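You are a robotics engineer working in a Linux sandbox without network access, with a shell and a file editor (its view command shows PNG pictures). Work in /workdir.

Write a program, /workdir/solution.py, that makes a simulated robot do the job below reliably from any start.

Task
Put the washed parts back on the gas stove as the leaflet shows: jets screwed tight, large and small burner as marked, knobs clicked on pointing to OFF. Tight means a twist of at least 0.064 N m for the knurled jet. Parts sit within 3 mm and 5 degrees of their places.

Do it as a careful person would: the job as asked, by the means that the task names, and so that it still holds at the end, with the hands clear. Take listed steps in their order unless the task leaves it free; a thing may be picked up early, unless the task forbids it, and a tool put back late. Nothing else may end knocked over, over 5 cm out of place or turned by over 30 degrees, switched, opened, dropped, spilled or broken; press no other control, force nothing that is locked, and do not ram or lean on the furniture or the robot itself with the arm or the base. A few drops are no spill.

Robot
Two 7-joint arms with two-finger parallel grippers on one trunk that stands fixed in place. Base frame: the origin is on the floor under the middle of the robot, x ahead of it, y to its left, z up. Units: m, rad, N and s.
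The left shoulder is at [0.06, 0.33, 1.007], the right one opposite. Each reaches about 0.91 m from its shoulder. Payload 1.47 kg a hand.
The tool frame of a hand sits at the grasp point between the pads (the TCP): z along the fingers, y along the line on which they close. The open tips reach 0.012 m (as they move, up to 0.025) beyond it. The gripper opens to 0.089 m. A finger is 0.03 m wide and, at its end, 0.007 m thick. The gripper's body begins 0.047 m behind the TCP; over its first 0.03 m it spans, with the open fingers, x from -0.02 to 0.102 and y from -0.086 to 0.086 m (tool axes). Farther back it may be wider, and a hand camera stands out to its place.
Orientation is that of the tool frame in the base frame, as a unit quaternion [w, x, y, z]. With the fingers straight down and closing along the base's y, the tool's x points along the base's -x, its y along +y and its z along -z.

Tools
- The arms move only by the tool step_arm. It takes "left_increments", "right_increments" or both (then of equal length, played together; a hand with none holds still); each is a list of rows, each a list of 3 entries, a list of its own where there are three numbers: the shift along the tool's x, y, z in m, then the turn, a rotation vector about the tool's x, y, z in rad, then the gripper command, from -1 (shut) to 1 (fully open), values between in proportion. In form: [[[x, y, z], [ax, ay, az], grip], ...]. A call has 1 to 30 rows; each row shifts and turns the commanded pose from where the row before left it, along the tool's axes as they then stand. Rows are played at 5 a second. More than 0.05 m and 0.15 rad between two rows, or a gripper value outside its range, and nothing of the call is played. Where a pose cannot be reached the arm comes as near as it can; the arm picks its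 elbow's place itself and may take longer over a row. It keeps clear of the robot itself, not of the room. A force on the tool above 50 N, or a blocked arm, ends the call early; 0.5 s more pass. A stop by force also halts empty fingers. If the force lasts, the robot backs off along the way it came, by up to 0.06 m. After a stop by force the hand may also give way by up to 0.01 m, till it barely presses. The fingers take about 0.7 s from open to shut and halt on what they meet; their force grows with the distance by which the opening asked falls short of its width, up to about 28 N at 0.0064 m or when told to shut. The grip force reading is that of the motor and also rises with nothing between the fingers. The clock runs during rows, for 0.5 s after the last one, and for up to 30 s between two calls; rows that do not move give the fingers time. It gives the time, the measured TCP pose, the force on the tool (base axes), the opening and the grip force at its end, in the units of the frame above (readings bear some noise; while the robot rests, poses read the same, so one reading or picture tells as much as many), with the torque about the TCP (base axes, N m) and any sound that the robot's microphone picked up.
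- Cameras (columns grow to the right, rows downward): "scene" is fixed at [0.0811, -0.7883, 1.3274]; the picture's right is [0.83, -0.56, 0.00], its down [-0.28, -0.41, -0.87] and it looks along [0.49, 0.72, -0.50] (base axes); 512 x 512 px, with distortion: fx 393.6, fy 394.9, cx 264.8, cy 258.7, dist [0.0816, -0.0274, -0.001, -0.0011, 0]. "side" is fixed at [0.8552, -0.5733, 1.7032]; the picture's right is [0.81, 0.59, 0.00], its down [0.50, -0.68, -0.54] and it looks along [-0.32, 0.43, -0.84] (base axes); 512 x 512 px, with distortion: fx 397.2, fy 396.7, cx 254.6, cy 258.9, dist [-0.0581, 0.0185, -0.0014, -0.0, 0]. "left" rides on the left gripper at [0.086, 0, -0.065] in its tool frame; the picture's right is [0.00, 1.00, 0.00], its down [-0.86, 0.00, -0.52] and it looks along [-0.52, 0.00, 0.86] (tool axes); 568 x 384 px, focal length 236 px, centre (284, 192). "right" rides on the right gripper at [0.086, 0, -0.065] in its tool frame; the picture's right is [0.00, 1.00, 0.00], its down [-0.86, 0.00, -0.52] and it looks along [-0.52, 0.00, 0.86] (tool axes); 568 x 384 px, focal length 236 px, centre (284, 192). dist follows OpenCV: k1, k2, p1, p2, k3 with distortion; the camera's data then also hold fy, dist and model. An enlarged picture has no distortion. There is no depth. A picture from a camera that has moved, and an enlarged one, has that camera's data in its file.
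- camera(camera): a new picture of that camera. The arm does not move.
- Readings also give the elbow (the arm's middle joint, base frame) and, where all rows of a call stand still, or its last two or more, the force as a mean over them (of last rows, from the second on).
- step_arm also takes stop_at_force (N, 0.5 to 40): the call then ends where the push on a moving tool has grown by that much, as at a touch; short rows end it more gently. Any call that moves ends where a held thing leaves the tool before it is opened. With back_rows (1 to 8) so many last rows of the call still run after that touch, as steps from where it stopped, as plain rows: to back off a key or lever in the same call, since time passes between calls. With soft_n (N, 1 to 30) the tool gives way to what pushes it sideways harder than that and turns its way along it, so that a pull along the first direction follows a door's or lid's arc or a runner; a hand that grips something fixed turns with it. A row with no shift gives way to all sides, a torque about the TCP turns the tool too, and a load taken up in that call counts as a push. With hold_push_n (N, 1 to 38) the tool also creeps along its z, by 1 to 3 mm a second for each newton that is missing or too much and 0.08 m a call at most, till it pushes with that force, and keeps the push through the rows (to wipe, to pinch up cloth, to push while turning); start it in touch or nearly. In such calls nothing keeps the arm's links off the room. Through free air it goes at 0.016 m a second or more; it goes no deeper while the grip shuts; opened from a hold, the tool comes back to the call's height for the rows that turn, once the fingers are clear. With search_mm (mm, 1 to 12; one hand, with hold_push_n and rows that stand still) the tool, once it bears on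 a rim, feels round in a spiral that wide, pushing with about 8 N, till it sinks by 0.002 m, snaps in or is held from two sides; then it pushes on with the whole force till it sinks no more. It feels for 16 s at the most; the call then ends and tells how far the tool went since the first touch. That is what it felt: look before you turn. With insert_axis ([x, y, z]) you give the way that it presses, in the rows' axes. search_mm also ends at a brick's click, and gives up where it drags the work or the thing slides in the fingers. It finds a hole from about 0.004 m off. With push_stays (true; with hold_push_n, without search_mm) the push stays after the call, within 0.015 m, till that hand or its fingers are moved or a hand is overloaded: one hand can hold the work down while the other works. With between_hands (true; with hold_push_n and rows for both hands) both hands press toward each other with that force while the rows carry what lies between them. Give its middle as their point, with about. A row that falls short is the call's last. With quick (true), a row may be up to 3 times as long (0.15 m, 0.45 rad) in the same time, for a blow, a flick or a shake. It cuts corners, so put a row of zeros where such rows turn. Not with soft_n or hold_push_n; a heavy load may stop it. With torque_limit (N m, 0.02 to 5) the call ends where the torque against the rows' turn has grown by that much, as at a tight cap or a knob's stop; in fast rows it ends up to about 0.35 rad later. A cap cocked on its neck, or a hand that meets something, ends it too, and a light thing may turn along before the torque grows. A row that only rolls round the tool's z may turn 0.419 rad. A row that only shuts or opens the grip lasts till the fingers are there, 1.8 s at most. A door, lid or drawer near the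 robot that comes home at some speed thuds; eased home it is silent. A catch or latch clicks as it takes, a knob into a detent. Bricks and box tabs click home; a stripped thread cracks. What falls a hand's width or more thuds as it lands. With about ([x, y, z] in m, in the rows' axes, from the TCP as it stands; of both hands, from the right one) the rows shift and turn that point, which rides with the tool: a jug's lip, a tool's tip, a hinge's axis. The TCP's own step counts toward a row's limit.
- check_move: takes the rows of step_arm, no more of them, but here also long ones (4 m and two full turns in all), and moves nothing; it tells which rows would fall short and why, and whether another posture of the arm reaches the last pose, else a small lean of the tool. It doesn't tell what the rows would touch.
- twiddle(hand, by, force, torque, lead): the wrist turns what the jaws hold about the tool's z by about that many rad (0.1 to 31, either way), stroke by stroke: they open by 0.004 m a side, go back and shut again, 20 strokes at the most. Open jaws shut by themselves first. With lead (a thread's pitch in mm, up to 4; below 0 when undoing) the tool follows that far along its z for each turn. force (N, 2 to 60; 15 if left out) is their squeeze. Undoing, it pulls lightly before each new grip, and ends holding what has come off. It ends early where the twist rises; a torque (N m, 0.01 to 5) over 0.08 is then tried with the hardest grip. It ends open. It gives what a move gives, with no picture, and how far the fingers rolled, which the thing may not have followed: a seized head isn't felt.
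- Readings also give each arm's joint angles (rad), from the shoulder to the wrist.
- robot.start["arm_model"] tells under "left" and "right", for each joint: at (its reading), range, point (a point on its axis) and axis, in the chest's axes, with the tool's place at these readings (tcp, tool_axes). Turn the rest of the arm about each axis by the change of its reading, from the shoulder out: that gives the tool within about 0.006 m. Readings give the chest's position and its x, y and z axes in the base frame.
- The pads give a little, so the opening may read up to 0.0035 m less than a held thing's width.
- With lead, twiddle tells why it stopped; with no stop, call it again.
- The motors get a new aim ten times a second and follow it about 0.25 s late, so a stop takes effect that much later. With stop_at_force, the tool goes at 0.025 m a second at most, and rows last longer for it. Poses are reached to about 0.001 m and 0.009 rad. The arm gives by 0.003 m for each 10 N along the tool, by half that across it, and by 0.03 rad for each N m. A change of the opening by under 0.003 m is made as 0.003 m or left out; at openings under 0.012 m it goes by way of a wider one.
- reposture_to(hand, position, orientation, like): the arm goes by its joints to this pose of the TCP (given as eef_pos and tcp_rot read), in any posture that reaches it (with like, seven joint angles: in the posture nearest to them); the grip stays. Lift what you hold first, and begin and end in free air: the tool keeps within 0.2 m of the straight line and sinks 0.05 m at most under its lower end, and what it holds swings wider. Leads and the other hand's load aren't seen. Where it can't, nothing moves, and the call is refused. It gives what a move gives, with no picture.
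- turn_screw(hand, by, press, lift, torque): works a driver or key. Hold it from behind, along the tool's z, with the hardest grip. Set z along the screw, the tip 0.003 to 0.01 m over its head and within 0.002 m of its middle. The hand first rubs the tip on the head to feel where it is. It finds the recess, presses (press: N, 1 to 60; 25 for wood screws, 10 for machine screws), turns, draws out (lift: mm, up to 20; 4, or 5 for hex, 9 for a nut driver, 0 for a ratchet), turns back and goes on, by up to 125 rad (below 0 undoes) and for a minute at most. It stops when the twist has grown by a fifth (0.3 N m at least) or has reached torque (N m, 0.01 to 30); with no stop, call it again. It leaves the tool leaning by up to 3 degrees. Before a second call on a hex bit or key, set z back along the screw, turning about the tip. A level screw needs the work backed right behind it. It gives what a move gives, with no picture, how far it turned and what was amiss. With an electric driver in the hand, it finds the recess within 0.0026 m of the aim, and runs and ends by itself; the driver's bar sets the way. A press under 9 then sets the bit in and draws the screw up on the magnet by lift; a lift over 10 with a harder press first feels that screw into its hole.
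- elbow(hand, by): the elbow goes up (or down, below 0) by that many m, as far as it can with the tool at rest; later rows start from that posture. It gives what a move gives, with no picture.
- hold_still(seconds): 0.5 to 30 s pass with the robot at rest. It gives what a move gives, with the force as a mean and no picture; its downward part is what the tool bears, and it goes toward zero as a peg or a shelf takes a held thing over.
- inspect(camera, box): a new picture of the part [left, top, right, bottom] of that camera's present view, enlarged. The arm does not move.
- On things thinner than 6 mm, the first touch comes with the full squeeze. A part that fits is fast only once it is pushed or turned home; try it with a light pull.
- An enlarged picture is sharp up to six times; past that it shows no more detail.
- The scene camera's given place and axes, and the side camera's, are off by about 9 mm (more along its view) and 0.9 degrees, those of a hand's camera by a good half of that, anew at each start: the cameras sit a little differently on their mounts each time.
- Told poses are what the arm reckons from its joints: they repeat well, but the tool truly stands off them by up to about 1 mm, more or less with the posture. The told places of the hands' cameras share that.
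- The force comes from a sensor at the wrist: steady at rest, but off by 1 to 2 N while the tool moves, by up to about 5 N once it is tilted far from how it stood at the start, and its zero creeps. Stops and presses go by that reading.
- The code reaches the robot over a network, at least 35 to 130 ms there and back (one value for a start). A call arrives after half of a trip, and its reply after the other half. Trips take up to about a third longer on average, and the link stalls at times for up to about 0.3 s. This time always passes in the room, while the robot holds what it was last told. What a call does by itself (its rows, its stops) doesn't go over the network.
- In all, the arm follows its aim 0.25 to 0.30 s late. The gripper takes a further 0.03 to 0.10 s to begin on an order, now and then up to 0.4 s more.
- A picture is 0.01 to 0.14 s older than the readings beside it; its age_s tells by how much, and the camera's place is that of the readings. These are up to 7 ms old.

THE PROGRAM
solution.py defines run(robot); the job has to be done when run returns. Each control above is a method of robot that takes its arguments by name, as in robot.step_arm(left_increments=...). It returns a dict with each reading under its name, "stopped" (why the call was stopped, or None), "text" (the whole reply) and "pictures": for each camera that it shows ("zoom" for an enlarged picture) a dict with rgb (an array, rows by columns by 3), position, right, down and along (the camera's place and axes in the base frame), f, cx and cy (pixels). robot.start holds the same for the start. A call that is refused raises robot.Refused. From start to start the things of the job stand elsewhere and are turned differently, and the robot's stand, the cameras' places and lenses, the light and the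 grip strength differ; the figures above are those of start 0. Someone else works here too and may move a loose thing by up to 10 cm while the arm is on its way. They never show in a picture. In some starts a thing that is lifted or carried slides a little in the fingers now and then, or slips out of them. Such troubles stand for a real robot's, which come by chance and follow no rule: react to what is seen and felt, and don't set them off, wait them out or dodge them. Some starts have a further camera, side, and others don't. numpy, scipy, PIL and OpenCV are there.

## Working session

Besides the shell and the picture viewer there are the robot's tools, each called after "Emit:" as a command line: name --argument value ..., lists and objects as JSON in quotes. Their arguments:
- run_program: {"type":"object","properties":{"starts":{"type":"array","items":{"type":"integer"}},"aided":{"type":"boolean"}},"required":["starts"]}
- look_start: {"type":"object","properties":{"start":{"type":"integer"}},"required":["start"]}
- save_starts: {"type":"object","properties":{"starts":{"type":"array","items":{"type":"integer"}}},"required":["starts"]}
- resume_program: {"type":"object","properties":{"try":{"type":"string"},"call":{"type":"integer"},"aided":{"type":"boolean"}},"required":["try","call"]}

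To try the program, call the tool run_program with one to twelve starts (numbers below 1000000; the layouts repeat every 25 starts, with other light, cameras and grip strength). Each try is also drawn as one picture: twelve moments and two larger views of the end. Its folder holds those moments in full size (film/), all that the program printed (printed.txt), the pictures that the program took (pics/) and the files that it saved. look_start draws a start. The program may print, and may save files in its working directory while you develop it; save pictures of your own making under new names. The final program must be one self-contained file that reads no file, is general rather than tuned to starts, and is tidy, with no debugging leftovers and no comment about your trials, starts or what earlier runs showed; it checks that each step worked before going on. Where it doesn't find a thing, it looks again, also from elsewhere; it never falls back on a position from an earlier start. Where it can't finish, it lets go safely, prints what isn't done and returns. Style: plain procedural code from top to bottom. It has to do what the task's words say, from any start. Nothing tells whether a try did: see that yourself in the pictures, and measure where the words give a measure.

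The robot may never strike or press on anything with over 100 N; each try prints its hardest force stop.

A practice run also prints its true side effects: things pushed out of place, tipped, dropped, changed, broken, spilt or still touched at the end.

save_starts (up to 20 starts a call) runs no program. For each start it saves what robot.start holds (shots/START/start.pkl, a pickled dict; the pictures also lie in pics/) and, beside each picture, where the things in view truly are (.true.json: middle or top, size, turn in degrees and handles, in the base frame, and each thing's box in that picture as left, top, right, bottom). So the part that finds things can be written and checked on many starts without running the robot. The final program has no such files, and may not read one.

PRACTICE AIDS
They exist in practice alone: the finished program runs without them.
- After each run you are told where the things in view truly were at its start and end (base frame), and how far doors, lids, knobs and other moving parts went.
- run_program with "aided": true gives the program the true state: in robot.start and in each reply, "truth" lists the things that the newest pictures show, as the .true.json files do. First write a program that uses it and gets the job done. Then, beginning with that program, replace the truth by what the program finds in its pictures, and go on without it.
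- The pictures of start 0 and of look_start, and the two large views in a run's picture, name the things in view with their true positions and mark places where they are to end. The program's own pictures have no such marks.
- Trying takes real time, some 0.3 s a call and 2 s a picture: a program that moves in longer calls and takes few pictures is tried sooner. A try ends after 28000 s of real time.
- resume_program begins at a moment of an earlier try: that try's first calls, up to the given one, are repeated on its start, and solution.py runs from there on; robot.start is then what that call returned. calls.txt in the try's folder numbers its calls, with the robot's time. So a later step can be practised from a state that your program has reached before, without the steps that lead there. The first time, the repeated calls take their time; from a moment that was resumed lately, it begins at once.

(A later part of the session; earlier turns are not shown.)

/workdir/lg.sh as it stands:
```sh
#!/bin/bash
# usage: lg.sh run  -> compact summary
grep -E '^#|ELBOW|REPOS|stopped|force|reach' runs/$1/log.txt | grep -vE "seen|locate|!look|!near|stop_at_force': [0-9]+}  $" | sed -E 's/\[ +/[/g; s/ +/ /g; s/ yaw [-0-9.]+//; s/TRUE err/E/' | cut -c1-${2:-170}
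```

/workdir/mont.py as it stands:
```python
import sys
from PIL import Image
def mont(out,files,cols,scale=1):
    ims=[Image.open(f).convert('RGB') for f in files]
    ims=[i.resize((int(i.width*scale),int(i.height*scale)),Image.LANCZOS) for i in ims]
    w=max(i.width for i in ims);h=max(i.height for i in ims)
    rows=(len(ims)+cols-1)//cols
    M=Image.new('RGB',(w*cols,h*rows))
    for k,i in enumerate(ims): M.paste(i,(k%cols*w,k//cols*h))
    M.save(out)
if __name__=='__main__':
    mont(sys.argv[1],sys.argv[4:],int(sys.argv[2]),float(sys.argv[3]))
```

Emit:
run_program --starts '[0,1,8,11]' --aided true

```text
start 0: the program ran to its end; ended at 542 s after 502 calls; force stops 0; side effects: none; picture: runs/019_start0/film.png
truly, at the start (base frame, m): gas stove middle [0.669, -0.01, 0.787], turned -90.0 degrees; drip dish middle [0.485, 0.286, 0.756], turned -108.0 degrees; large burner base middle [0.739, -0.453, 0.767], turned 43.0 degrees; large flame ring middle [0.623, 0.416, 0.755], turned -150.0 degrees; large burner cap middle [0.53, -0.44, 0.756], turned -90.0 degrees; pan support middle [0.715, 0.285, 0.782], turned -90.0 degrees; drip dish middle [0.504, -0.304, 0.756], turned 81.0 degrees; small burner base middle [0.754, 0.41, 0.767], turned 26.0 degrees; small flame ring middle [0.624, -0.435, 0.755], turned 1.0 degrees; small burner cap middle [0.46, 0.42, 0.756], turned -176.0 degrees; pan support middle [0.715, -0.305, 0.782], turned -90.0 degrees; knurled jet middle [0.517, 0.151, 0.759], turned 71.0 degrees; gas knob middle [0.444, 0.031, 0.757], turned 43.0 degrees; knurled jet middle [0.464, 0.141, 0.759], turned 3.0 degrees; gas knob middle [0.466, -0.146, 0.761], turned -114.0 degrees
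truly, at the end (base frame, m): gas stove middle [0.669, -0.01, 0.787], turned -90.0 degrees; drip dish middle [0.485, 0.286, 0.756], turned -108.0 degrees; large burner base middle [0.739, -0.453, 0.767], turned 43.0 degrees; large flame ring middle [0.623, 0.416, 0.755], turned -150.0 degrees; large burner cap middle [0.53, -0.44, 0.756], turned -90.0 degrees; pan support middle [0.715, 0.285, 0.782], turned -90.0 degrees; drip dish middle [0.504, -0.304, 0.756], turned 81.0 degrees; small burner base middle [0.754, 0.41, 0.767], turned 26.0 degrees; small flame ring middle [0.624, -0.435, 0.755], turned 1.0 degrees; small burner cap middle [0.46, 0.42, 0.756], turned -176.0 degrees; pan support middle [0.715, -0.305, 0.782], turned -90.0 degrees; knurled jet middle [0.517, 0.151, 0.759], turned 71.0 degrees; gas knob middle [0.444, 0.031, 0.757], turned 43.0 degrees; knurled jet middle [0.464, 0.141, 0.759], turned 3.0 degrees; gas knob middle [0.466, -0.146, 0.761], turned -114.0 degrees
Trying again: the jet is not where it was
Trying again: the jet is not where it was
Trying again: the jet is not where it was
Trying again: the jet is not where it was
Trying again: the jet is not where it was
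Trying again: the jet is not where it was
Trying again: the jet is not where it was
Trying again: the jet is not where it was
Stopped: the jet could not be put in its place
Not done: jet on the left, jet on the right, dish on the left, dish on the right, large base on the left, small base on the right, large ring on the left, small ring on the right, large cap on the left, small cap on the right, support on the left, support on the right, knob on the left, knob on the right

start 1: the program ran to its end; ended at 3264 s after 2076 calls; force stops 0; side effects: none; picture: runs/019_start1/film.png
truly, at the start (base frame, m): gas stove middle [0.718, -0.068, 0.787], turned -90.0 degrees; drip dish middle [0.583, 0.222, 0.756], turned -90.0 degrees; large burner base middle [0.795, -0.498, 0.767], turned -90.0 degrees; large flame ring middle [0.659, 0.363, 0.755], turned 152.0 degrees; large burner cap middle [0.607, -0.487, 0.756], turned -43.0 degrees; pan support middle [0.889, 0.258, 0.779], turned -93.0 degrees; drip dish middle [0.584, -0.358, 0.756], turned -90.0 degrees; small burner base middle [0.767, 0.384, 0.767], turned -70.0 degrees; small flame ring middle [0.721, -0.501, 0.755], turned 110.0 degrees; small burner cap middle [0.529, 0.356, 0.756], turned 129.0 degrees; pan support middle [0.764, -0.363, 0.782], turned -90.0 degrees; knurled jet middle [0.493, -0.076, 0.749], turned -101.0 degrees; gas knob middle [0.516, 0.07, 0.761], turned -96.0 degrees; knurled jet middle [0.561, 0.027, 0.759], turned 44.0 degrees; gas knob middle [0.492, -0.151, 0.757], turned -99.0 degrees
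truly, at the end (base frame, m): gas stove middle [0.715, -0.068, 0.787], turned -90.0 degrees; drip dish middle [0.746, 0.023, 0.814], turned -103.0 degrees; large burner base middle [0.745, 0.023, 0.828], turned -45.0 degrees; large flame ring middle [0.746, 0.024, 0.846], turned 167.0 degrees; large burner cap middle [0.746, 0.023, 0.852], turned -57.0 degrees; pan support middle [0.89, 0.258, 0.779], turned -93.0 degrees; drip dish middle [0.746, -0.16, 0.814], turned -89.0 degrees; small burner base middle [0.746, -0.16, 0.828], turned -155.0 degrees; small flame ring middle [0.746, -0.159, 0.846], turned 142.0 degrees; small burner cap middle [0.746, -0.159, 0.852], turned 144.0 degrees; pan support middle [0.745, 0.024, 0.84], turned 0.0 degrees; knurled jet middle [0.745, -0.161, 0.825], turned -70.0 degrees; gas knob middle [0.515, 0.07, 0.761], turned -96.0 degrees; knurled jet middle [0.746, 0.023, 0.825], turned 17.0 degrees; gas knob middle [0.491, -0.151, 0.757], turned -100.0 degrees
Trying again: the jet is not where it was
Trying again: the left arm was stopped on its way
Trying again: the right arm was stopped on its way
Trying again: the left arm was stopped on its way
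Trying again: the right arm was stopped on its way
Trying again: there is no room to take the jet
Trying again: the small ring was not found
Trying again: the support was not found
Trying again: the support was not found
Trying again: the support was not found
Trying again: the support was not found
Trying again: the support was not found
Trying again: the support was not found
Trying again: the support was not found
Trying again: the support was not found
Stopped: the support could not be put in its place
Not done: support on the right, knob on the left, knob on the right

start 8: the program ran to its end; ended at 1251 s after 795 calls; force stops 0; side effects: none; picture: runs/019_start8/film.png
truly, at the start (base frame, m): gas stove middle [0.719, -0.06, 0.787], turned -90.0 degrees; drip dish middle [0.585, 0.23, 0.756], turned -90.0 degrees; large burner base middle [0.795, -0.49, 0.767], turned -90.0 degrees; large flame ring middle [0.695, 0.385, 0.755], turned -61.0 degrees; large burner cap middle [0.563, -0.5, 0.756], turned 138.0 degrees; pan support middle [0.765, 0.235, 0.782], turned -90.0 degrees; drip dish middle [0.585, -0.35, 0.756], turned -90.0 degrees; small burner base middle [0.836, 0.365, 0.767], turned 77.0 degrees; small flame ring middle [0.721, -0.492, 0.755], turned -90.0 degrees; small burner cap middle [0.58, 0.394, 0.756], turned 99.0 degrees; pan support middle [0.765, -0.355, 0.782], turned -90.0 degrees; knurled jet middle [0.534, -0.197, 0.759], turned -88.0 degrees; gas knob middle [0.506, 0.106, 0.761], turned 13.0 degrees; knurled jet middle [0.487, -0.242, 0.747], turned 94.0 degrees; gas knob middle [0.53, -0.139, 0.761], turned -162.0 degrees; draining board middle [0.68, -0.06, 0.748], turned -90.0 degrees
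truly, at the end (base frame, m): gas stove middle [0.701, -0.07, 0.787], turned -95.0 degrees; drip dish middle [0.585, 0.23, 0.756], turned -90.0 degrees; large burner base middle [0.796, -0.49, 0.767], turned -90.0 degrees; large flame ring middle [0.695, 0.385, 0.755], turned -61.0 degrees; large burner cap middle [0.564, -0.5, 0.756], turned 138.0 degrees; pan support middle [0.765, 0.235, 0.782], turned -90.0 degrees; drip dish middle [0.585, -0.35, 0.756], turned -90.0 degrees; small burner base middle [0.836, 0.365, 0.767], turned 77.0 degrees; small flame ring middle [0.722, -0.492, 0.755], turned -90.0 degrees; small burner cap middle [0.58, 0.394, 0.756], turned 99.0 degrees; pan support middle [0.765, -0.355, 0.782], turned -90.0 degrees; knurled jet middle [0.739, 0.019, 0.825], turned -92.0 degrees; gas knob middle [0.506, 0.106, 0.761], turned 13.0 degrees; knurled jet middle [0.722, -0.164, 0.825], turned 66.0 degrees; gas knob middle [0.53, -0.139, 0.761], turned -162.0 degrees
Trying again: the left arm was stopped on its way
Trying again: the jet does not get tight
Trying again: the right arm was stopped on its way
Trying again: the right arm was stopped on its way
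Trying again: the right arm was stopped on its way
Trying again: no way was found to take hold of the jet
Trying again: the jet is not where it was
Trying again: no way was found to take hold of the jet
Stopped: the jet could not be put in its place
Not done: jet on the right, dish on the left, dish on the right, large base on the left, small base on the right, large ring on the left, small ring on the right, large cap on the left, small cap on the right, support on the left, support on the right, knob on the left, knob on the right

start 11: the program ran to its end; ended at 1010 s after 707 calls; force stops 0; side effects: none; picture: runs/019_start11/film.png
truly, at the start (base frame, m): gas stove middle [0.616, -0.047, 0.787], turned -90.0 degrees; drip dish middle [0.482, 0.243, 0.756], turned -90.0 degrees; large burner base middle [0.737, -0.478, 0.767], turned -145.0 degrees; large flame ring middle [0.588, 0.383, 0.755], turned -90.0 degrees; large burner cap middle [0.406, -0.483, 0.756], turned 104.0 degrees; pan support middle [0.662, 0.248, 0.782], turned -90.0 degrees; drip dish middle [0.455, -0.336, 0.756], turned -89.0 degrees; small burner base middle [0.673, 0.393, 0.767], turned 158.0 degrees; small flame ring middle [0.604, -0.5, 0.755], turned -176.0 degrees; small burner cap middle [0.504, 0.371, 0.756], turned 1.0 degrees; pan support middle [0.686, -0.336, 0.782], turned 98.0 degrees; knurled jet middle [0.408, 0.106, 0.759], turned 109.0 degrees; gas knob middle [0.412, 0.039, 0.761], turned 19.0 degrees; knurled jet middle [0.37, -0.22, 0.749], turned -101.0 degrees; gas knob middle [0.394, -0.143, 0.758], turned -64.0 degrees; draining board middle [0.577, -0.047, 0.748], turned -90.0 degrees
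truly, at the end (base frame, m): gas stove middle [0.615, -0.047, 0.787], turned -90.0 degrees; drip dish middle [0.482, 0.243, 0.756], turned -90.0 degrees; large burner base middle [0.736, -0.478, 0.767], turned -145.0 degrees; large flame ring middle [0.587, 0.383, 0.755], turned -90.0 degrees; large burner cap middle [0.405, -0.483, 0.756], turned 104.0 degrees; pan support middle [0.662, 0.248, 0.782], turned -90.0 degrees; drip dish middle [0.455, -0.336, 0.756], turned -89.0 degrees; small burner base middle [0.672, 0.393, 0.767], turned 158.0 degrees; small flame ring middle [0.603, -0.5, 0.755], turned -176.0 degrees; small burner cap middle [0.503, 0.371, 0.756], turned 1.0 degrees; pan support middle [0.686, -0.336, 0.782], turned 98.0 degrees; knurled jet middle [0.645, 0.045, 0.825], turned 92.0 degrees; gas knob middle [0.412, 0.039, 0.761], turned 19.0 degrees; knurled jet middle [0.37, -0.22, 0.749], turned -101.0 degrees; gas knob middle [0.393, -0.143, 0.758], turned -64.0 degrees; cross handle middle [0.665, 0.545, 0.748], turned -70.0 degrees
Trying again: the jet does not get tight
Trying again: no way was found to take hold of the jet
Trying again: no way was found to take hold of the jet
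Trying again: no way was found to take hold of the jet
Trying again: no way was found to take hold of the jet
Trying again: no way was found to take hold of the jet
Trying again: no way was found to take hold of the jet
Trying again: no way was found to take hold of the jet
Trying again: no way was found to take hold of the jet
Trying again: no way was found to take hold of the jet
Stopped: the jet could not be put in its place
Not done: jet on the right, dish on the left, dish on the right, large base on the left, small base on the right, large ring on the left, small ring on the right, large cap on the left, small cap on the right, support on the left, support on the right, knob on the left, knob on the right
```

```bash
cd /workdir; grep -E '^#' runs/019_start0/log.txt | sed -E 's/\[ +/[/g; s/ +/ /g' | cut -c1-170 | head -40
```

```text
# r stove 0 [0.6984 -0.0095 0.808 ] 0.5309 0.5094 [0.7448 0.8535]
# r mount [-1.6158 -0.8663 -6.6209] [0.3991 -0.1531 0.1379] [0.5727 0.0372 0.816 0.5731 -0.0546 0.8158] [0.09 0.11 0.13 0.2 0.06 0.12 0.13 0.25 0.16 0.11 0.17 0.17 0.08 0
# l mount [-2.0294 -2.7267 -2.7795] [0.5148 -0.4873 0.0638] [0.5732 0.0358 0.8164 0.5731 -0.056 0.8164] [0.01 0.07 0.06 0.14 0.09 0.11 0.32 0.3 0.05 0.06 0.16 0.16 0.27 0
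# l labels 0.051830262 -0.1259859
# l seen support[[0.4857 0.2848 0.7492] l1.4 y20 s0.36]
# l seen dish[[0.485 0.2861 0.7507] l0.6 y0 s0.91]
# l seen large ring[[0.6231 0.4157 0.75 ] l0.0 y0 s0.64]
# l seen small cap[[0.4602 0.4204 0.7494] l4.7 y0 s0.80]
# l seen knob[[0.3967 0.2847 0.7374] l10.6 y-89 s0.23]
# l seen jet[[0.5162 0.1537 0.7547] l0.6 y-0 s0.56]
# l seen jet[[0.464 0.1414 0.7512] l0.6 y-0 s0.57]
# l seen support[[0.7146 0.2851 0.7505] l0.2 y45 s0.61]
# l seen large base[[0.7503 0.4084 0.7496] l4.1 y-0 s0.20]
# l seen small base[[0.7539 0.4096 0.7511] l0.4 y0 s0.72]
# l seen knob[[0.7547 0.3023 0.7681] l29.2 y37 s0.29]
# l seen large cap[[0.6975 0.2267 0.7638] l26.8 y-2 s0.15]
# l seen knob[[0.7672 0.2878 0.7461] l3.3 y-46 s0.15]
# l seen knob[[0.4484 0.0295 0.7468] l25.1 y128 s0.54]
# l seen knob[[0.3976 0.2979 0.744 ] l26.5 y86 s0.22]
# r seen support[[0.506 -0.3057 0.7484] l2.5 y42 s0.23]
# r seen dish[[0.5047 -0.3018 0.7498] l0.1 y0 s0.73]
# r seen knob[[0.4661 -0.1446 0.7493] l3.8 y-28 s0.59]
# r seen support[[0.7159 -0.3025 0.7493] l0.2 y45 s0.62]
# r seen large cap[[0.6935 -0.2575 0.7492] l7.0 y-0 s0.11]
# r seen large base[[0.7397 -0.4513 0.7499] l0.6 y0 s0.78]
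# r seen small ring[[0.6244 -0.4336 0.7507] l0.2 y1 s0.49]
# r seen large cap[[0.5305 -0.4384 0.7492] l1.0 y-0 s0.69]
# l plan cost 0.0 gap 8 pick h-0 t0 end h-15 t0 -> jet[[0.6988 0.0808 0.8195] l0.0 y0 s-1.00] 2.1107 2
# l !look jet[[0.5188 0.1511 0.7523] l3.9 y-1 s0.53] ov65 TRUE err [1.3 -0. 2. ] tilt 0 yaw 71.0
# locate jet[[0.519 0.1512 0.7524] l4.5 y-1 s0.53] jet[[0.5174 0.1508 0.7513] l0.0 y-1 s0.52]
# l plan cost 0.0 gap 8 pick h-1 t0 end h-15 t0 -> jet[[0.6988 0.0808 0.8195] l0.0 y0 s-1.00] 1.9868 2
# l !near jet[[0.5153 0.1509 0.7479] l0.6 y-1 s0.18] ov66 TRUE err [-1.7 -0.1 -2.4] tilt 0 yaw 71.0
# l TROUBLE the jet is not where it was
# l seen support[[0.4854 0.2849 0.7492] l1.3 y66 s0.36]
# l seen dish[[0.4849 0.2861 0.7509] l0.6 y-0 s0.91]
# l seen large ring[[0.623 0.4158 0.7501] l0.1 y0 s0.63]
# l seen small cap[[0.46 0.4204 0.7495] l4.6 y-0 s0.81]
# l seen knob[[0.3968 0.2865 0.7428] l11.4 y91 s0.21]
# l seen jet[[0.5166 0.1519 0.7522] l0.6 y0 s0.57]
# l seen jet[[0.4638 0.1414 0.751 ] l0.6 y-0 s0.56]
```

```bash
cd /workdir && ./lg.sh 019_start8 230 | grep -v "twist" | head -70
```

```text
# r stove 0 [0.7447 -0.0582 0.808 ] 0.3769 0.3886 [0.7242 0.7876]
# r mount [1.6121 -1.3471 -6.4342] [-0.0827 0.114 -0.0599] [0.6239 -0.0126 0.8159 0.6233 -0.1045 0.8158] [0.04 0.1 0.28 0.23 0.36 0.24 0.16 0.31 0.43 0.41 0.43 0.28 0.12 0.06]
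# l mount [2.699 -2.9858 8.3126] [-0.3181 -0.0534 0.0605] [0.6226 -0.0133 0.8161 0.623 -0.1051 0.8159] [0.08 0.13 0.19 0.13 0.16 0.16 0.23 0.2 0.12 0.06 0.06 0.07 0.1 0.16]
# l labels 0.070824005 -0.14432602
 95.5 l n0 at [0.4196 0.4499 1.0605] h0 t0 err [0. 0. 0.] F [0.1 0. -0.2] T [0. 0. 0.] w 88.8 q [20 -23 -31 121 -12 80 -7] e0.07 est 0.427 [0 78 -19] REPOSTURE 
# l plan cost 0.0 gap 8 pick h-45 t17 end h-30 t10 -> jet[[0.7493 0.031 0.8192] l0.0 y-0 s-1.00] 2.8368 2
# l plan cost 0.1 gap 8 pick h-30 t20 end h-30 t20 -> jet[[0.7493 0.031 0.8192] l0.0 y-0 s-1.00] 2.4226 2
# l !hover jet[[0.534 -0.1958 0.7495] l0.0 y-0 s0.43] ov64 E [0. 1.2 -0.8] tilt 0
# l !hold jet[[0.5333 -0.1955 0.7712] l0.1 y-30 s0.48] moved [-0.9932 -0.1316 0.6038] [0.062 -0.0539 0.0226] ov65 E [-0.6 1.5 -1.1] tilt 0
# l !mate post[[0.7487 0.0331 0.8079] l0.0 y-0 s0.72] [-0.6011 2.1209 -0. ] ov66
# l !hold jet[[0.7504 0.0328 0.8339] l0.2 y-30 s0.50] moved [-0.0354 0.1929 -0.4579] [0.037 -0.0129 0.0135] ov67 E [-0.6 0.8 -1.4] tilt 0
# l !down jet[[0.7489 0.0328 0.8186] l0.1 y-30 s-1.00] [0.1516 -0.1534 -0.62 ] True E [-0.1 0.8 -0.7] tilt 0
# l !placed jet[[0.7489 0.0334 0.8189] l0.0 y0 s0.39] [-0.4296 2.45 -0.2903] 0.3921 True ov69 E [-0.1 1.4 -0.3] tilt 0
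# l strokes 60 1.277 [-0.0025 0. 0.0334] 30.0 0.5012 0.0
 294.8 l n18 at [0.7432 0.0425 0.8592] h-83 t30 err [-4.8 6.3 7.4] F [-0.1 1.8 0.9] T [0. -0.07 0.02] w 0.0 q [-4 60 37 60 -5 54 -67] e0.05 est 0.615 [-33 58 -83] stopped in row 18 (left hand): the held thing left the tool; the co
# l TROUBLE the left arm was stopped on its way
# r strokes 45 1.277 [-0.0025 0. 0.0334] 30.0 0.4081 0.0
# r tight True [0.07 0.13 0.09 0.1 0.12 0.13 0.13 0.08 0.13 0.11 0.1 0.09 0.13 0.06 0.12]
# r plan cost 1.3 gap 8 pick h-176 t2 end h90 t90 -> jet[[0.624 -0.2239 0.8079] l0.0 y-0 s-1.00] 5.6969 3
# l plan cost 1.0 gap 8 pick h-176 t-0 end h-90 t90 -> jet[[0.6244 0.1061 0.8079] l0.0 y-0 s-1.00] 5.7153 3
 531.2 r n0 at [0.4203 -0.4504 1.0599] h-0 t0 err [0. 0. 0.] F [0. 0.5 0.8] T [-0.08 0. -0.01] w 88.8 q [20 -24 -32 121 -13 79 -7] e-0.07 est 0.426 [0 78 18] REPOSTURE 
# l !hover jet[[0.4952 -0.2416 0.7466] l90.0 y94 s0.44] ov101 E [-0.5 -0.2 -0.4] tilt 90
# l !hold jet[[0.4957 -0.2417 0.7686] l90.1 y-70 s0.46] moved [-0.6671 -0.0026 0.3477] [0.0001 0.0412 0.1117] ov102 E [-0. -0.3 -1.4] tilt 90
# l !hold jet[[0.6242 0.1055 0.8202] l0.1 y-90 s0.52] moved [-0.1118 0.0117 -0.3183] [-0.0001 0.0226 -0.0077] ov103 E [-0.8 -0.5 -1. ] tilt 0
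# l !down jet[[0.6248 0.1065 0.8069] l0.3 y-90 s-1.00] [0.4169 0.4242 -1.0918] True E [-0.2 -0.4 -1.4] tilt 0
 582.3 l n0 at [0.6251 0.1279 0.8363] h-90 t90 err [0.7 -0.3 -0.3] F [0. 0.4 -0.7] T [-0.12 -0.06 -0.03] w 30.7 q [-17 55 16 92 76 83 -144] e0.04 est 0.517 [-86 93 -144] ELBOW left hand out of reach, approached as far as the arm c
# r plan cost 0.0 gap 8 pick h45 t10 end h15 t10 -> jet[[0.7491 -0.149 0.8192] l0.0 y-0 s-1.00] 2.1827 2
 597.8 l n0 at [0.4207 0.4502 1.0601] h-0 t0 err [0. 0. 0.] F [0. 0.6 0.1] T [-0.1 -0.02 0. ] w 88.8 q [20 -23 -32 121 -12 80 -7] e0.07 est 0.427 [0 78 -19] REPOSTURE 
# r plan cost 0.0 gap 8 pick h44 t10 end h15 t10 -> jet[[0.7491 -0.149 0.8192] l0.0 y-0 s-1.00] 1.9868 2
# r !hover jet[[0.6238 0.1076 0.8067] l7.5 y-1 s0.39] ov105 E [-0.1 0.4 -1.6] tilt 0
# r !hold jet[[0.6246 0.109 0.8304] l6.5 y44 s0.50] moved [0.8811 -0.731 -1.3912] [0.0015 4.6798 -0.001 ] ov106 E [0.3 1.3 -0.9] tilt 5
# r !mate post[[0.7492 -0.15 0.8079] l0.0 y-0 s0.66] [0.0972 -0.9708 -0.0001] ov107
# r !hold jet[[0.7481 -0.1488 0.8344] l0.3 y15 s0.53] moved [-0.3901 -0.4506 -0.1157] [-0.046 0.0392 -0.0043] ov108 E [1. 1.2 0.1] tilt 1
 629.8 r n7 at [0.7518 -0.1499 0.8502] h15 t6 err [-1.1 1.2 3.5] F [0.3 1.1 1.6] T [-0.1 0.09 -0.03] w 14.9 q [22 55 -14 57 13 64 -6] e0.02 est 0.621 [0 64 1] {'stop_at_force': 5} stopped in row 4 (right hand): the force on the to
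# r !down jet[[0.7489 -0.1494 0.8193] l0.3 y15 s-1.00] [-0.2901 0.6421 0.0681] True E [0.8 1.6 0. ] tilt 0
# r !placed jet[[0.7489 -0.15 0.819 ] l0.0 y0 s0.42] [-0.1841 -0.9361 -0.2219] 0.4222 True ov110 E [0.9 1. -0.3] tilt 0
# r strokes 60 0.9728 [0.0013 0. 0.0322] 10.0 0.3445 -0.0012
# r tight False [0.01 0.01 -0.01 -0.01 -0.02 0.01 -0. -0.01 0.01 -0.02 0.03 0.01 0.01 -0. 0.01 0.01 0.02]
# r TROUBLE the jet does not get tight
# r !placed jet[[0.7516 -0.1508 0.8173] l0.0 y-0 s0.37] [2.5537 -1.792 -1.9528] 0.3724 False ov143 E [0.6 0.2 1. ] tilt 0
# r plan cost 0.0 gap 8 pick h15 t10 end h15 t10 -> jet[[0.7491 -0.149 0.8192] l0.0 y-0 s-1.00] 2.3017 2
# r plan cost 0.0 gap 8 pick h15 t10 end h15 t10 -> jet[[0.7491 -0.149 0.8192] l0.0 y-0 s-1.00] 2.3029 2
# r !hover jet[[0.7514 -0.1499 0.8161] l0.0 y-0 s0.39] ov145 E [0.4 1.1 -0.2] tilt 0
# r !hold jet[[0.7457 -0.1495 0.8231] l1.2 y15 s0.53] moved [-1.3429 -1.1459 4.1344] [-0.2004 -0.0493 -0.0353] ov146 E [-1.2 1.6 -1.2] tilt 2
 918.5 r n8 at [0.7137 -0.1595 0.8806] h15 t11 err [2.5 -0.2 8.7] F [1.4 1. 0.6] T [-0.14 0.27 -0.03] w 0.0 q [18 37 -4 82 3 50 -2] e0.01 est 0.564 [0 50 1] stopped in row 7 (right hand): the held thing left the tool; the commande
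# r TROUBLE the right arm was stopped on its way
# r !placed jet[[0.7338 -0.1627 0.8199] l0.0 y-2 s0.16] [-15.2673 -13.6192 0.6865] 0.0468 False ov172 E [7.8 -0.7 3.6] tilt 0
# r plan cost 0.0 gap 8 pick h21 t10 end h15 t10 -> jet[[0.7491 -0.149 0.8192] l0.0 y-0 s-1.00] 1.9846 2
# r plan cost 0.0 gap 8 pick h15 t10 end h15 t10 -> jet[[0.7491 -0.149 0.8192] l0.0 y-0 s-1.00] 1.9771 2
# r !hover jet[[0.7265 -0.1618 0.8161] l0.0 y-0 s0.38] ov179 E [0.5 0.2 -0.1] tilt 0
 1004.5 r n8 at [0.729 -0.1614 0.8746] h15 t10 err [1.1 0.5 4. ] F [0.7 0.9 0.5] T [-0.11 0.15 -0.04] w 0.0 q [165 -50 -135 75 -38 59 18] e-0.09 est 0.579 [1 52 1] stopped in row 7 (right hand): the held thing left the tool; the c
# r TROUBLE the right arm was stopped on its way
 1035.7 r n0 at [0.4194 -0.4497 1.0605] h0 t0 err [-0.6 0.3 0.5] F [0.9 1.3 0.5] T [-0.17 0.17 -0.03] w 88.3 q [21 -24 -32 121 -13 80 -7] e-0.07 est 0.427 [0 78 19] ELBOW right hand out of reach, approached as far as the arm can: 
 1053.5 l n0 at [0.4201 0.4504 1.0597] h0 t0 err [0. 0. 0.] F [0.1 0.7 0.1] T [-0.12 0. -0.01] w 88.8 q [20 -23 -32 121 -12 80 -7] e0.07 est 0.426 [0 78 -18] REPOSTURE 
# r !placed jet[[0.7343 -0.1589 0.8229] l0.0 y-0 s0.19] [-14.8044 -9.862 3.6652] 0.1887 False ov205 E [10.3 4.1 6.6] tilt 0
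# r plan cost 0.0 gap 8 pick h12 t11 end h15 t10 -> jet[[0.7491 -0.149 0.8192] l0.0 y-0 s-1.00] 1.9811 2
# r plan cost 0.0 gap 8 pick h15 t10 end h15 t10 -> jet[[0.7491 -0.149 0.8192] l0.0 y-0 s-1.00] 1.9771 2
# r !hover jet[[0.7252 -0.1626 0.8158] l0.0 y1 s0.39] ov213 E [1.2 0.4 -0.4] tilt 0
 1093.6 r n8 at [0.7271 -0.1609 0.8734] h15 t10 err [0.2 1.4 3. ] F [0.7 1.1 0.6] T [-0.13 0.16 -0.05] w 0.0 q [164 -51 -133 75 -41 60 19] e-0.09 est 0.578 [0 52 1] stopped in row 7 (right hand): the held thing left the tool; the 
# r TROUBLE the right arm was stopped on its way
 1127.5 r n0 at [0.4196 -0.4499 1.0602] h0 t0 err [0. 0. 0.] F [0.9 1.1 0.5] T [-0.15 0.17 -0.04] w 88.8 q [21 -24 -32 121 -13 80 -7] e-0.07 est 0.426 [0 78 18] REPOSTURE 
# l TROUBLE no way was found to take hold of the jet
# r plan cost 0.8 gap 8 pick h174 t-10 end h90 t90 -> jet[[0.624 -0.2239 0.8079] l0.0 y-0 s-1.00] 6.8747 3
# r TROUBLE the jet is not where it was
# l TROUBLE no way was found to take hold of the jet
# l STOPPED the jet could not be put in its place
```

```bash
cd /workdir && for r in runs/016_start9 runs/019*; do echo $r $(stat -c %y $r/view_001.pkl | cut -c12-19) $(stat -c %y $r/log.txt | cut -c12-19) $(stat -c %y $r/film.png | cut -c12-19) views $(ls $r/view_* | wc -l) calls $(wc -l < $r/calls.txt); cut -d' ' -f1-8 $r/calls.txt | grep -o -E "step_arm|inspect|camera|elbow|reposture" | sort | uniq -c | tr '\n' ' '; echo; done; head -5 runs/019_start0/calls.txt | cut -c1-200; nproc; uptime
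```

```text
runs/016_start9 14:23:26 14:57:12 00:00:00 views 181 calls 734
    129 camera       2 elbow     181 inspect     422 step_arm 
runs/019_start0 16:10:15 16:21:17 00:00:00 views 298 calls 502
     16 camera       5 elbow     298 inspect       2 reposture     181 step_arm 
runs/019_start1 16:10:17 17:38:37 00:00:00 views 667 calls 2076
    172 camera      12 elbow     667 inspect       6 reposture    1219 step_arm 
runs/019_start11 16:10:12 16:34:41 00:00:00 views 351 calls 707
     14 camera       3 elbow     351 inspect       2 reposture     337 step_arm 
runs/019_start8 16:10:18 16:43:07 00:00:00 views 303 calls 795
     36 camera       2 elbow     303 inspect       5 reposture     449 step_arm 
1 5.6 s step_arm
2 12.0 s step_arm
3 12.0 s inspect
4 12.2 s inspect
5 12.4 s inspect
2
 17:43:45 up  6:14,  0 users,  load average: 0.15, 0.07, 0.02
```

```bash
cd /workdir && python mont.py /tmp/m.png 2 0.7 runs/019_start0/ov_065.jpg runs/019_start0/ov_066.jpg runs/019_start8/ov_069.jpg runs/019_start8/ov_146.jpg; grep -n "strokes 60 1.277" -A22 runs/019_start8/log.txt | sed -E 's/\[ +/[/g; s/ +/ /g' | cut -c1-200;  grep -n "strokes 60 0.9728" -A75 runs/019_start8/log.txt | sed -E 's/\[ +/[/g; s/ +/ /g' | cut -c1-160 | awk 'NR<16 || NR>64'
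```

```text
96:# l strokes 60 1.277 [-0.0025 0. 0.0334] 30.0 0.5012 0.0
97- 170.2 l n16 at [0.7473 0.0313 0.8777] h36 t30 err [0.5 -0.6 0.3] F [-0.2 0.1 0. ] T [-0.02 -0.04 -0.01] w 27.1 q [45 59 -30 54 -2 58 69] e-0.04 est 0.625 [31 62 80] 
98- 171.6 l n4 at [0.747 0.0331 0.8777] h36 t30 err [0.7 0.5 0.3] F [-0.4 0.3 0.3] T [-0.06 -0.03 -0.03] w 27.1 q [45 59 -30 55 -2 58 69] e-0.04 est 0.624 [31 62 80] 
99- 173.6 l n7 at [0.7469 0.0312 0.8579] h36 t30 err [0.7 -0.2 -0.1] F [0. 0.2 0.1] T [-0.04 0.01 -0.01] w 27.1 q [45 60 -30 56 -2 56 70] e-0.04 est 0.623 [32 60 81] {'stop_at_force': 4} 
100- 175.6 l n7 at [0.7468 0.0311 0.8522] h36 t30 err [0.6 -0.3 0.2] F [-0.1 0. 0.3] T [-0.03 0.01 0. ] w 27.1 q [45 61 -30 56 -2 55 70] e-0.04 est 0.622 [32 59 81] {'stop_at_force': 4} 
101- 176.8 l n2 at [0.7465 0.0309 0.8521] h37 t30 err [0.3 -0.5 0.1] F [-1.2 -0.2 0.3] T [-0.05 -0.01 -0.03] w 14.9 q [45 61 -30 55 -2 56 70] e-0.04 est 0.623 [32 60 82] 
102- 181.0 l n18 at [0.7484 0.0359 0.8517] h-83 t30 err [0.4 -0.3 -0.1] F [2.4 -2.7 -0.2] T [-0.1 -0.08 0.07] w 14.9 q [-1 63 35 55 -3 56 -68] e0.04 est 0.623 [-32 60 -82] 
103- 182.7 l n2 at [0.7484 0.0359 0.8517] h-84 t30 err [0.4 -0.3 -0.1] F [-0.4 0.1 -0.2] T [-0.02 -0.08 0.04] w 26.9 q [-1 63 35 55 -3 56 -68] e0.04 est 0.623 [-33 60 -82] 
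104-# l twist 0.0244 [2.8 -2.8 0. ]
105- 186.9 l n18 at [0.7458 0.0323 0.8526] h37 t30 err [-0.4 0.1 0.4] F [-0.3 0.1 0.1] T [-0.03 -0.04 -0.02] w 26.9 q [46 60 -30 57 -3 55 71] e-0.04 est 0.621 [33 59 82] 
106- 188.1 l n2 at [0.7464 0.0311 0.8528] h36 t30 err [0.2 -1.1 0.6] F [2.1 -1.6 0.1] T [-0.1 -0.08 -0.03] w 14.9 q [46 60 -30 57 -3 55 71] e-0.04 est 0.621 [33 59 82] 
107- 192.3 l n18 at [0.7484 0.0359 0.8523] h-83 t30 err [0.4 -0.3 0.5] F [3.2 -2.4 -0.3] T [-0.14 -0.05 0.03] w 14.9 q [-2 62 36 56 -4 55 -68] e0.05 est 0.622 [-33 59 -82] 
108- 193.9 l n2 at [0.7484 0.0359 0.8523] h-83 t30 err [0.4 -0.3 0.5] F [-0.3 0.4 -0.5] T [-0.08 -0.07 0.04] w 26.9 q [-2 62 36 56 -3 55 -68] e0.05 est 0.622 [-33 59 -82] 
109-# l twist -0.0174 [3.5 -2.8 0.2]
110- 198.1 l n18 at [0.7452 0.033 0.8523] h37 t30 err [-1. 0.8 0.1] F [-0.3 0.5 0.2] T [-0.08 -0.02 -0.03] w 26.9 q [45 60 -30 57 -3 55 70] e-0.04 est 0.620 [33 59 82] 
111- 199.3 l n2 at [0.7459 0.0308 0.8527] h36 t30 err [-0.3 -1.4 0.5] F [3.1 -2.2 0.2] T [-0.15 -0.05 -0.06] w 14.9 q [45 60 -29 57 -3 54 71] e-0.04 est 0.620 [32 58 82] 
112- 203.6 l n18 at [0.7483 0.0364 0.8523] h-83 t30 err [0.3 0.2 0.5] F [5. -3. -0.3] T [-0.13 -0.16 0.09] w 14.9 q [-2 62 36 57 -4 55 -68] e0.05 est 0.621 [-33 59 -82] 
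113- 205.2 l n2 at [0.7483 0.0364 0.8523] h-83 t30 err [0.3 0.2 0.5] F [-0.6 0.4 -0.5] T [-0.07 -0.1 0.05] w 26.4 q [-2 62 36 56 -4 55 -68] e0.05 est 0.622 [-33 59 -82] 
114-# l twist 0.0253 [5.6 -3.4 0.2]
115- 209.4 l n18 at [0.7447 0.0325 0.8522] h37 t30 err [-1.5 0.3 0. ] F [-0.1 0.4 0.3] T [-0.08 0.01 -0.03] w 26.4 q [45 60 -29 57 -3 55 71] e-0.04 est 0.620 [33 59 82] 
116- 210.8 l n2 at [0.7453 0.0307 0.8526] h37 t30 err [-0.9 -1.5 0.4] F [3. -2.2 0. ] T [-0.15 -0.1 -0.04] w 14.9 q [45 60 -29 57 -3 54 71] e-0.04 est 0.620 [33 59 82] 
117- 215.0 l n18 at [0.7478 0.0372 0.852 ] h-83 t30 err [-0.2 1. 0.2] F [4.9 -3. -0.3] T [-0.12 -0.07 0.05] w 14.9 q [-2 62 36 57 -4 55 -68] e0.05 est 0.621 [-33 59 -82] 
118- 216.6 l n2 at [0.7478 0.0371 0.8519] h-83 t30 err [-0.2 0.9 0.1] F [-0.4 0.4 -0.4] T [-0.06 -0.07 0.04] w 26.9 q [-2 62 36 57 -4 55 -68] e0.05 est 0.621 [-33 59 -82] 
354:# r strokes 60 0.9728 [0.0013 0. 0.0322] 10.0 0.3445 -0.0012
355- 644.5 r n14 at [0.7496 -0.1493 0.8757] h75 t10 err [-0.8 -0.3 0.2] F [0.2 0.8 1. ] T [-0.15 0.04 -0.03] w 27.1 q [12 53 1 54 9 68 -65] e0.00 est 0.625 [9 6
356- 645.9 r n4 at [0.7508 -0.149 0.8759] h75 t10 err [-0.3 -0.3 0.4] F [0.3 0.8 0.8] T [-0.14 0.07 -0.01] w 27.1 q [12 54 1 53 9 69 -65] e0.00 est 0.626 [9 69 
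357- 648.0 r n7 at [0.7505 -0.1485 0.8571] h75 t10 err [-0.2 0.2 0.2] F [0.3 0.9 1.3] T [-0.17 0.07 -0.02] w 27.1 q [12 54 1 55 9 66 -66] e0.00 est 0.623 [10 66
358- 650.0 r n7 at [0.7504 -0.1485 0.8516] h75 t10 err [-0.3 0.2 0.7] F [0.3 1.2 1.2] T [-0.21 0.07 -0.02] w 27.1 q [12 55 1 56 9 65 -66] e0.00 est 0.623 [10 66
359- 651.3 r n2 at [0.7493 -0.1479 0.8517] h75 t10 err [-1.4 0.8 0.8] F [-2.7 1.2 2. ] T [-0.2 0.14 -0.02] w 14.9 q [12 55 1 56 9 66 -66] e0.00 est 0.623 [10 66
360- 655.5 r n18 at [0.7503 -0.153 0.8513] h-45 t10 err [1. -1.1 1.1] F [4.4 2.1 2.6] T [-0.18 0.11 -0.06] w 14.9 q [32 57 -29 57 17 65 55] e0.04 est 0.620 [-10
361- 657.2 r n2 at [0.7503 -0.153 0.8514] h-46 t10 err [1. -1.1 1.2] F [0.3 1.4 1.7] T [-0.17 0.09 -0.06] w 26.4 q [32 57 -29 56 17 66 56] e0.04 est 0.621 [-10 
362-# r twist 0.0134 [4.1 0.7 0.9]
363- 661.4 r n18 at [0.7511 -0.1493 0.8511] h75 t10 err [0.4 -0.1 0.6] F [0.2 0.9 1.1] T [-0.16 0.05 -0.02] w 26.9 q [10 55 3 54 7 66 -65] e-0.00 est 0.625 [10 
364- 662.8 r n2 at [0.7494 -0.1486 0.8506] h75 t10 err [-1.3 0.6 0.1] F [-4.3 0.9 2.3] T [-0.19 0.19 -0.01] w 14.9 q [11 55 3 54 7 66 -65] e-0.00 est 0.624 [10 
365- 667.0 r n18 at [0.7502 -0.1524 0.8502] h-45 t10 err [0.9 -0.5 0. ] F [3.2 1.4 1.7] T [-0.24 0.13 -0.06] w 14.9 q [31 57 -28 56 16 66 56] e0.04 est 0.621 [-
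366- 668.2 r n2 at [0.7494 -0.1521 0.8502] h-45 t10 err [0.1 -0.2 0. ] F [0.8 1.2 1.8] T [-0.14 0.16 -0.06] w 26.9 q [31 57 -28 57 16 65 56] e0.04 est 0.621 [-1
367-# r twist 0.0052 [2.4 0.2 -0.1]
368- 672.4 r n18 at [0.7513 -0.1492 0.8513] h75 t10 err [0.6 0. 0.8] F [0.4 0.9 1.1] T [-0.16 0.07 -0.02] w 26.9 q [11 55 2 55 8 66 -65] e-0.00 est 0.624 [10 66
418- 782.0 r n18 at [0.7553 -0.1521 0.8513] h75 t10 err [4.6 -2.9 0.8] F [-2.4 1.3 1.1] T [-0.13 0.15 -0.01] w 27.1 q [10 57 3 52 7 67 -65] e-0.00 est 0.628 [10
419- 783.2 r n2 at [0.7499 -0.1496 0.8505] h75 t10 err [-0.8 -0.4 0. ] F [-14.6 0.6 3.7] T [-0.11 0.44 0.06] w 14.9 q [10 56 3 53 7 68 -65] e-0.00 est 0.626 [10
420- 787.4 r n18 at [0.7541 -0.1559 0.8504] h-45 t10 err [4.8 -4. 0.2] F [1.9 -0.4 1.1] T [-0.16 0.14 -0.05] w 14.9 q [30 58 -27 54 15 67 56] e0.04 est 0.624 [-
421- 788.6 r n2 at [0.7535 -0.1547 0.8505] h-45 t10 err [4.2 -2.8 0.3] F [0.9 1.2 1.3] T [-0.15 0.17 -0.06] w 26.4 q [30 58 -27 54 15 67 56] e0.04 est 0.624 [-1
422-# r twist 0.0073 [1. -1.6 -0.2]
423- 792.9 r n18 at [0.7554 -0.1516 0.851 ] h75 t10 err [4.7 -2.4 0.5] F [-1.9 1.7 1.3] T [-0.13 0.15 -0.02] w 27.1 q [11 56 2 52 8 67 -66] e-0.00 est 0.628 [10
424- 794.1 r n2 at [0.7507 -0.1494 0.8501] h75 t10 err [0. -0.2 -0.4] F [-15.4 1.6 3.8] T [-0.11 0.37 0.04] w 14.9 q [11 57 2 52 8 68 -66] e-0.00 est 0.628 [10 
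425- 798.3 r n18 at [0.7543 -0.1558 0.8502] h-45 t10 err [5. -3.9 0. ] F [-0.5 -0.1 1.3] T [-0.14 0.21 -0.05] w 14.9 q [30 58 -26 54 14 67 56] e0.04 est 0.625 [
426- 799.5 r n2 at [0.7543 -0.1548 0.8509] h-45 t10 err [5. -2.9 0.7] F [0.6 1. 1.5] T [-0.12 0.14 -0.06] w 26.4 q [30 58 -26 54 14 67 56] e0.04 est 0.625 [-10 
427-# r twist -0.0013 [-1.1 -1.1 -0.2]
428- 803.7 r n18 at [0.7558 -0.1519 0.851 ] h75 t10 err [5.1 -2.7 0.5] F [-1.5 2.6 1.1] T [-0.13 0.16 -0.03] w 26.9 q [10 57 3 52 7 67 -66] e-0.00 est 0.628 [10
429- 805.1 r n2 at [0.7508 -0.1494 0.8503] h75 t10 err [0.1 -0.2 -0.2] F [-15.2 2. 3.9] T [-0.13 0.41 0.05] w 14.9 q [10 57 3 52 8 68 -66] e-0.00 est 0.628 [10 
```

View /tmp/m.png

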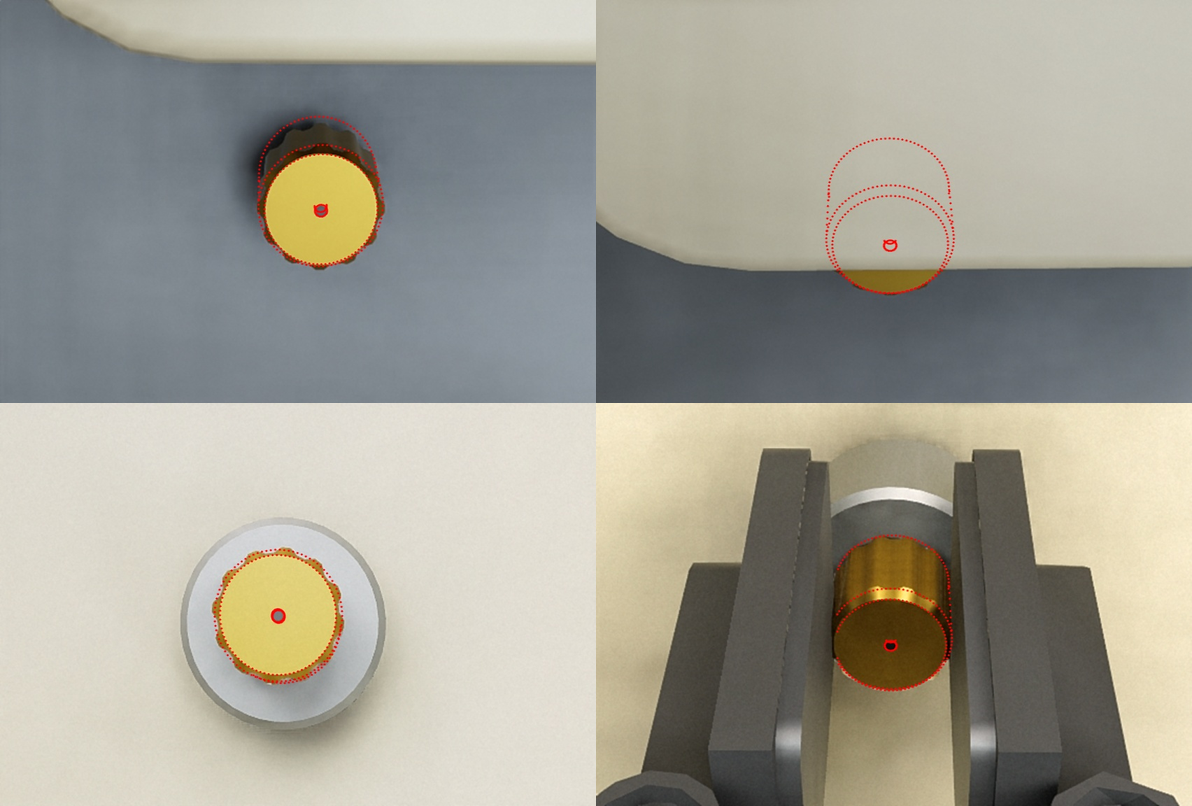

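```bash
cd /workdir && grep -h -o "heard: .*" runs/019*/log.txt | sort | uniq -c; grep -E "tight|strokes" runs/019*/log.txt | sed -E 's/\[ +/[/g; s/ +/ /g' | cut -c1-200; echo;  grep -n "strokes 60 0.9728" -A92 runs/019_start8/log.txt | sed -E 's/\[ +/[/g; s/ +/ /g; s/ q .*//' | cut -c1-160 | awk 'NR>35 && NR<66'
```

```text
runs/019_start1/log.txt:# l strokes 60 1.277 [-0.0025 0. 0.0334] 30.0 0.5243 -0.0002
runs/019_start1/log.txt:# r strokes 45 1.277 [-0.0025 0. 0.0334] 30.0 0.3468 0.0
runs/019_start1/log.txt:# l strokes 60 1.277 [-0.0025 0. 0.0334] 30.0 0.5243 -0.0002
runs/019_start1/log.txt:# r strokes 45 1.277 [-0.0025 0. 0.0334] 30.0 0.3468 0.0
runs/019_start1/log.txt:# l strokes 60 1.277 [-0.0025 0. 0.0334] 30.0 0.5243 -0.0002
runs/019_start1/log.txt:# l tight True [0.1 0.11 0.12 0.09 0.09 0.08 0.06 0.07 0.03 0.06 0.04 0.1 0.08 0.1 ]
runs/019_start1/log.txt:# r strokes 60 0.9728 [0.0013 0. 0.0322] 10.0 0.312 0.0003
runs/019_start1/log.txt:# r tight True [0.01 0.02 0.03 0.03 0.03 0.03 -0. 0.02 0.05 0.11 0.1 0.06]
runs/019_start11/log.txt:# r strokes 60 0.7717 [0. 0. 0.0317] 0.0 0.3378 0.0007
runs/019_start11/log.txt:# r tight False [0.01 0.01 0.03 -0.01 -0.01 -0. -0.01 0.01 0.02 -0. 0.04 0.03 0. 0.02 -0. 0. 0.05]
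runs/019_start11/log.txt:# r TROUBLE the jet does not get tight
runs/019_start11/log.txt:# l strokes 60 0.7717 [0. 0. 0.0317] 0.0 0.16 0.0
runs/019_start11/log.txt:# l tight True [0.09 0.08 0.1 0.06 0.05 0.08 0.08 0.05 0.08 0.08 0.08 0.11]
runs/019_start8/log.txt:# l strokes 60 1.277 [-0.0025 0. 0.0334] 30.0 0.5012 0.0
runs/019_start8/log.txt:# r strokes 45 1.277 [-0.0025 0. 0.0334] 30.0 0.4081 0.0
runs/019_start8/log.txt:# r tight True [0.07 0.13 0.09 0.1 0.12 0.13 0.13 0.08 0.13 0.11 0.1 0.09 0.13 0.06 0.12]
runs/019_start8/log.txt:# r strokes 60 0.9728 [0.0013 0. 0.0322] 10.0 0.3445 -0.0012
runs/019_start8/log.txt:# r tight False [0.01 0.01 -0.01 -0.01 -0.02 0.01 -0. -0.01 0.01 -0.02 0.03 0.01 0.01 -0. 0.01 0.01 0.02]
runs/019_start8/log.txt:# r TROUBLE the jet does not get tight

389- 717.6 r n2 at [0.7495 -0.1486 0.8507] h75 t10 err [-1.2 0.6 0.2] F [-8. 1.3 2.5] T [-0.2 0.25 -0.02] w 14.9
390- 721.8 r n18 at [0.7503 -0.1527 0.8503] h-45 t10 err [1. -0.8 0.1] F [-1.8 3.3 1.6] T [-0.14 0.21 -0.05] w 14.9
391- 723.0 r n2 at [0.7512 -0.1531 0.8504] h-45 t10 err [1.9 -1.2 0.2] F [0.5 1.4 1.5] T [-0.18 0.13 -0.05] w 26.9
392-# r twist -0.0028 [-2.3 1.9 0.1]
393- 727.2 r n18 at [0.7535 -0.1505 0.8509] h75 t10 err [2.8 -1.3 0.4] F [0.4 1. 1.1] T [-0.18 0.09 -0.01] w 26.9
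394- 728.4 r n2 at [0.7497 -0.1482 0.8509] h75 t10 err [-1. 1. 0.4] F [-8.5 1.1 3.7] T [-0.21 0.36 -0.04] w 14.9
395- 732.6 r n18 at [0.7505 -0.1528 0.8502] h-45 t10 err [1.2 -0.9 0. ] F [-2. 2.4 2.1] T [-0.15 0.22 -0.05] w 14.9
396- 733.8 r n2 at [0.7514 -0.1532 0.8503] h-45 t10 err [2.1 -1.3 0.1] F [0.4 1.6 1.6] T [-0.2 0.11 -0.05] w 26.9
397-# r twist -0.0057 [-2.4 0.8 0.5]
398- 738.0 r n18 at [0.7535 -0.1506 0.851 ] h75 t10 err [2.8 -1.4 0.5] F [0.4 0.9 0.8] T [-0.14 0.09 -0.01] w 26.9
399- 739.3 r n2 at [0.7498 -0.1485 0.8503] h75 t10 err [-0.9 0.7 -0.2] F [-9.2 1.5 2.8] T [-0.17 0.25 -0.02] w 14.9
400- 743.5 r n18 at [0.7524 -0.1545 0.8502] h-45 t10 err [3.1 -2.6 0. ] F [-0.5 0.5 1.7] T [-0.23 0.17 -0.04] w 14.9
401- 744.7 r n2 at [0.7524 -0.1536 0.8506] h-45 t10 err [3.1 -1.7 0.4] F [0.7 1.2 1.5] T [-0.15 0.15 -0.06] w 26.4
402-# r twist 0.0132 [-1.2 -0.7 0.2]
403- 748.9 r n18 at [0.7543 -0.1512 0.8507] h74 t10 err [3.6 -2. 0.2] F [0.3 1.3 1.1] T [-0.22 0.07 -0.01] w 26.4
404- 750.3 r n2 at [0.7496 -0.1489 0.8498] h75 t10 err [-1.1 0.3 -0.7] F [-10.2 1.4 2.7] T [-0.25 0.25 -0.05] w 14.9
405- 754.5 r n18 at [0.7527 -0.1547 0.8504] h-45 t10 err [3.4 -2.8 0.2] F [2. 1.1 1.5] T [-0.22 0.11 -0.07] w 14.9
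406- 755.7 r n2 at [0.7526 -0.154 0.8507] h-45 t10 err [3.3 -2.1 0.5] F [0.6 1.3 1.6] T [-0.16 0.14 -0.05] w 26.4
407-# r twist -0.0151 [1.4 -0.2 -0.1]
408- 759.9 r n18 at [0.7546 -0.1516 0.851 ] h74 t10 err [3.9 -2.4 0.5] F [0.5 1.1 0.8] T [-0.17 0.1 -0.02] w 26.4
409- 761.1 r n2 at [0.7498 -0.149 0.8499] h75 t10 err [-0.9 0.2 -0.6] F [-11.3 1.3 3.3] T [-0.15 0.32 0.01] w 14.9
410- 765.4 r n18 at [0.7532 -0.1555 0.8503] h-46 t10 err [3.9 -3.6 0.1] F [2.1 -0.2 1.5] T [-0.24 0.08 -0.03] w 14.9
411- 766.6 r n2 at [0.7527 -0.1541 0.8502] h-46 t10 err [3.4 -2.2 0. ] F [0.7 1.4 1.2] T [-0.17 0.14 -0.06] w 26.4
412-# r twist 0.0297 [1.4 -1.6 0.3]
413- 770.8 r n18 at [0.7548 -0.1512 0.8509] h75 t10 err [4.1 -2. 0.4] F [-0.4 1.5 0.9] T [-0.19 0.11 -0.02] w 26.9
414- 772.4 r n2 at [0.7496 -0.1491 0.85 ] h75 t10 err [-1.1 0.1 -0.5] F [-11.9 1.6 3.1] T [-0.14 0.36 0. ] w 14.9
415- 776.6 r n18 at [0.7538 -0.1558 0.8503] h-45 t10 err [4.5 -3.9 0.1] F [1.2 -1.4 1.6] T [-0.13 0.06 -0.03] w 14.9
416- 777.8 r n2 at [0.7533 -0.1545 0.8505] h-45 t10 err [4. -2.6 0.3] F [0.6 1.1 1.4] T [-0.13 0.14 -0.05] w 26.9
417-# r twist 0.0117 [0.6 -2.5 0.2]
418- 782.0 r n18 at [0.7553 -0.1521 0.8513] h75 t10 err [4.6 -2.9 0.8] F [-2.4 1.3 1.1] T [-0.13 0.15 -0.01] w 27.1
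```

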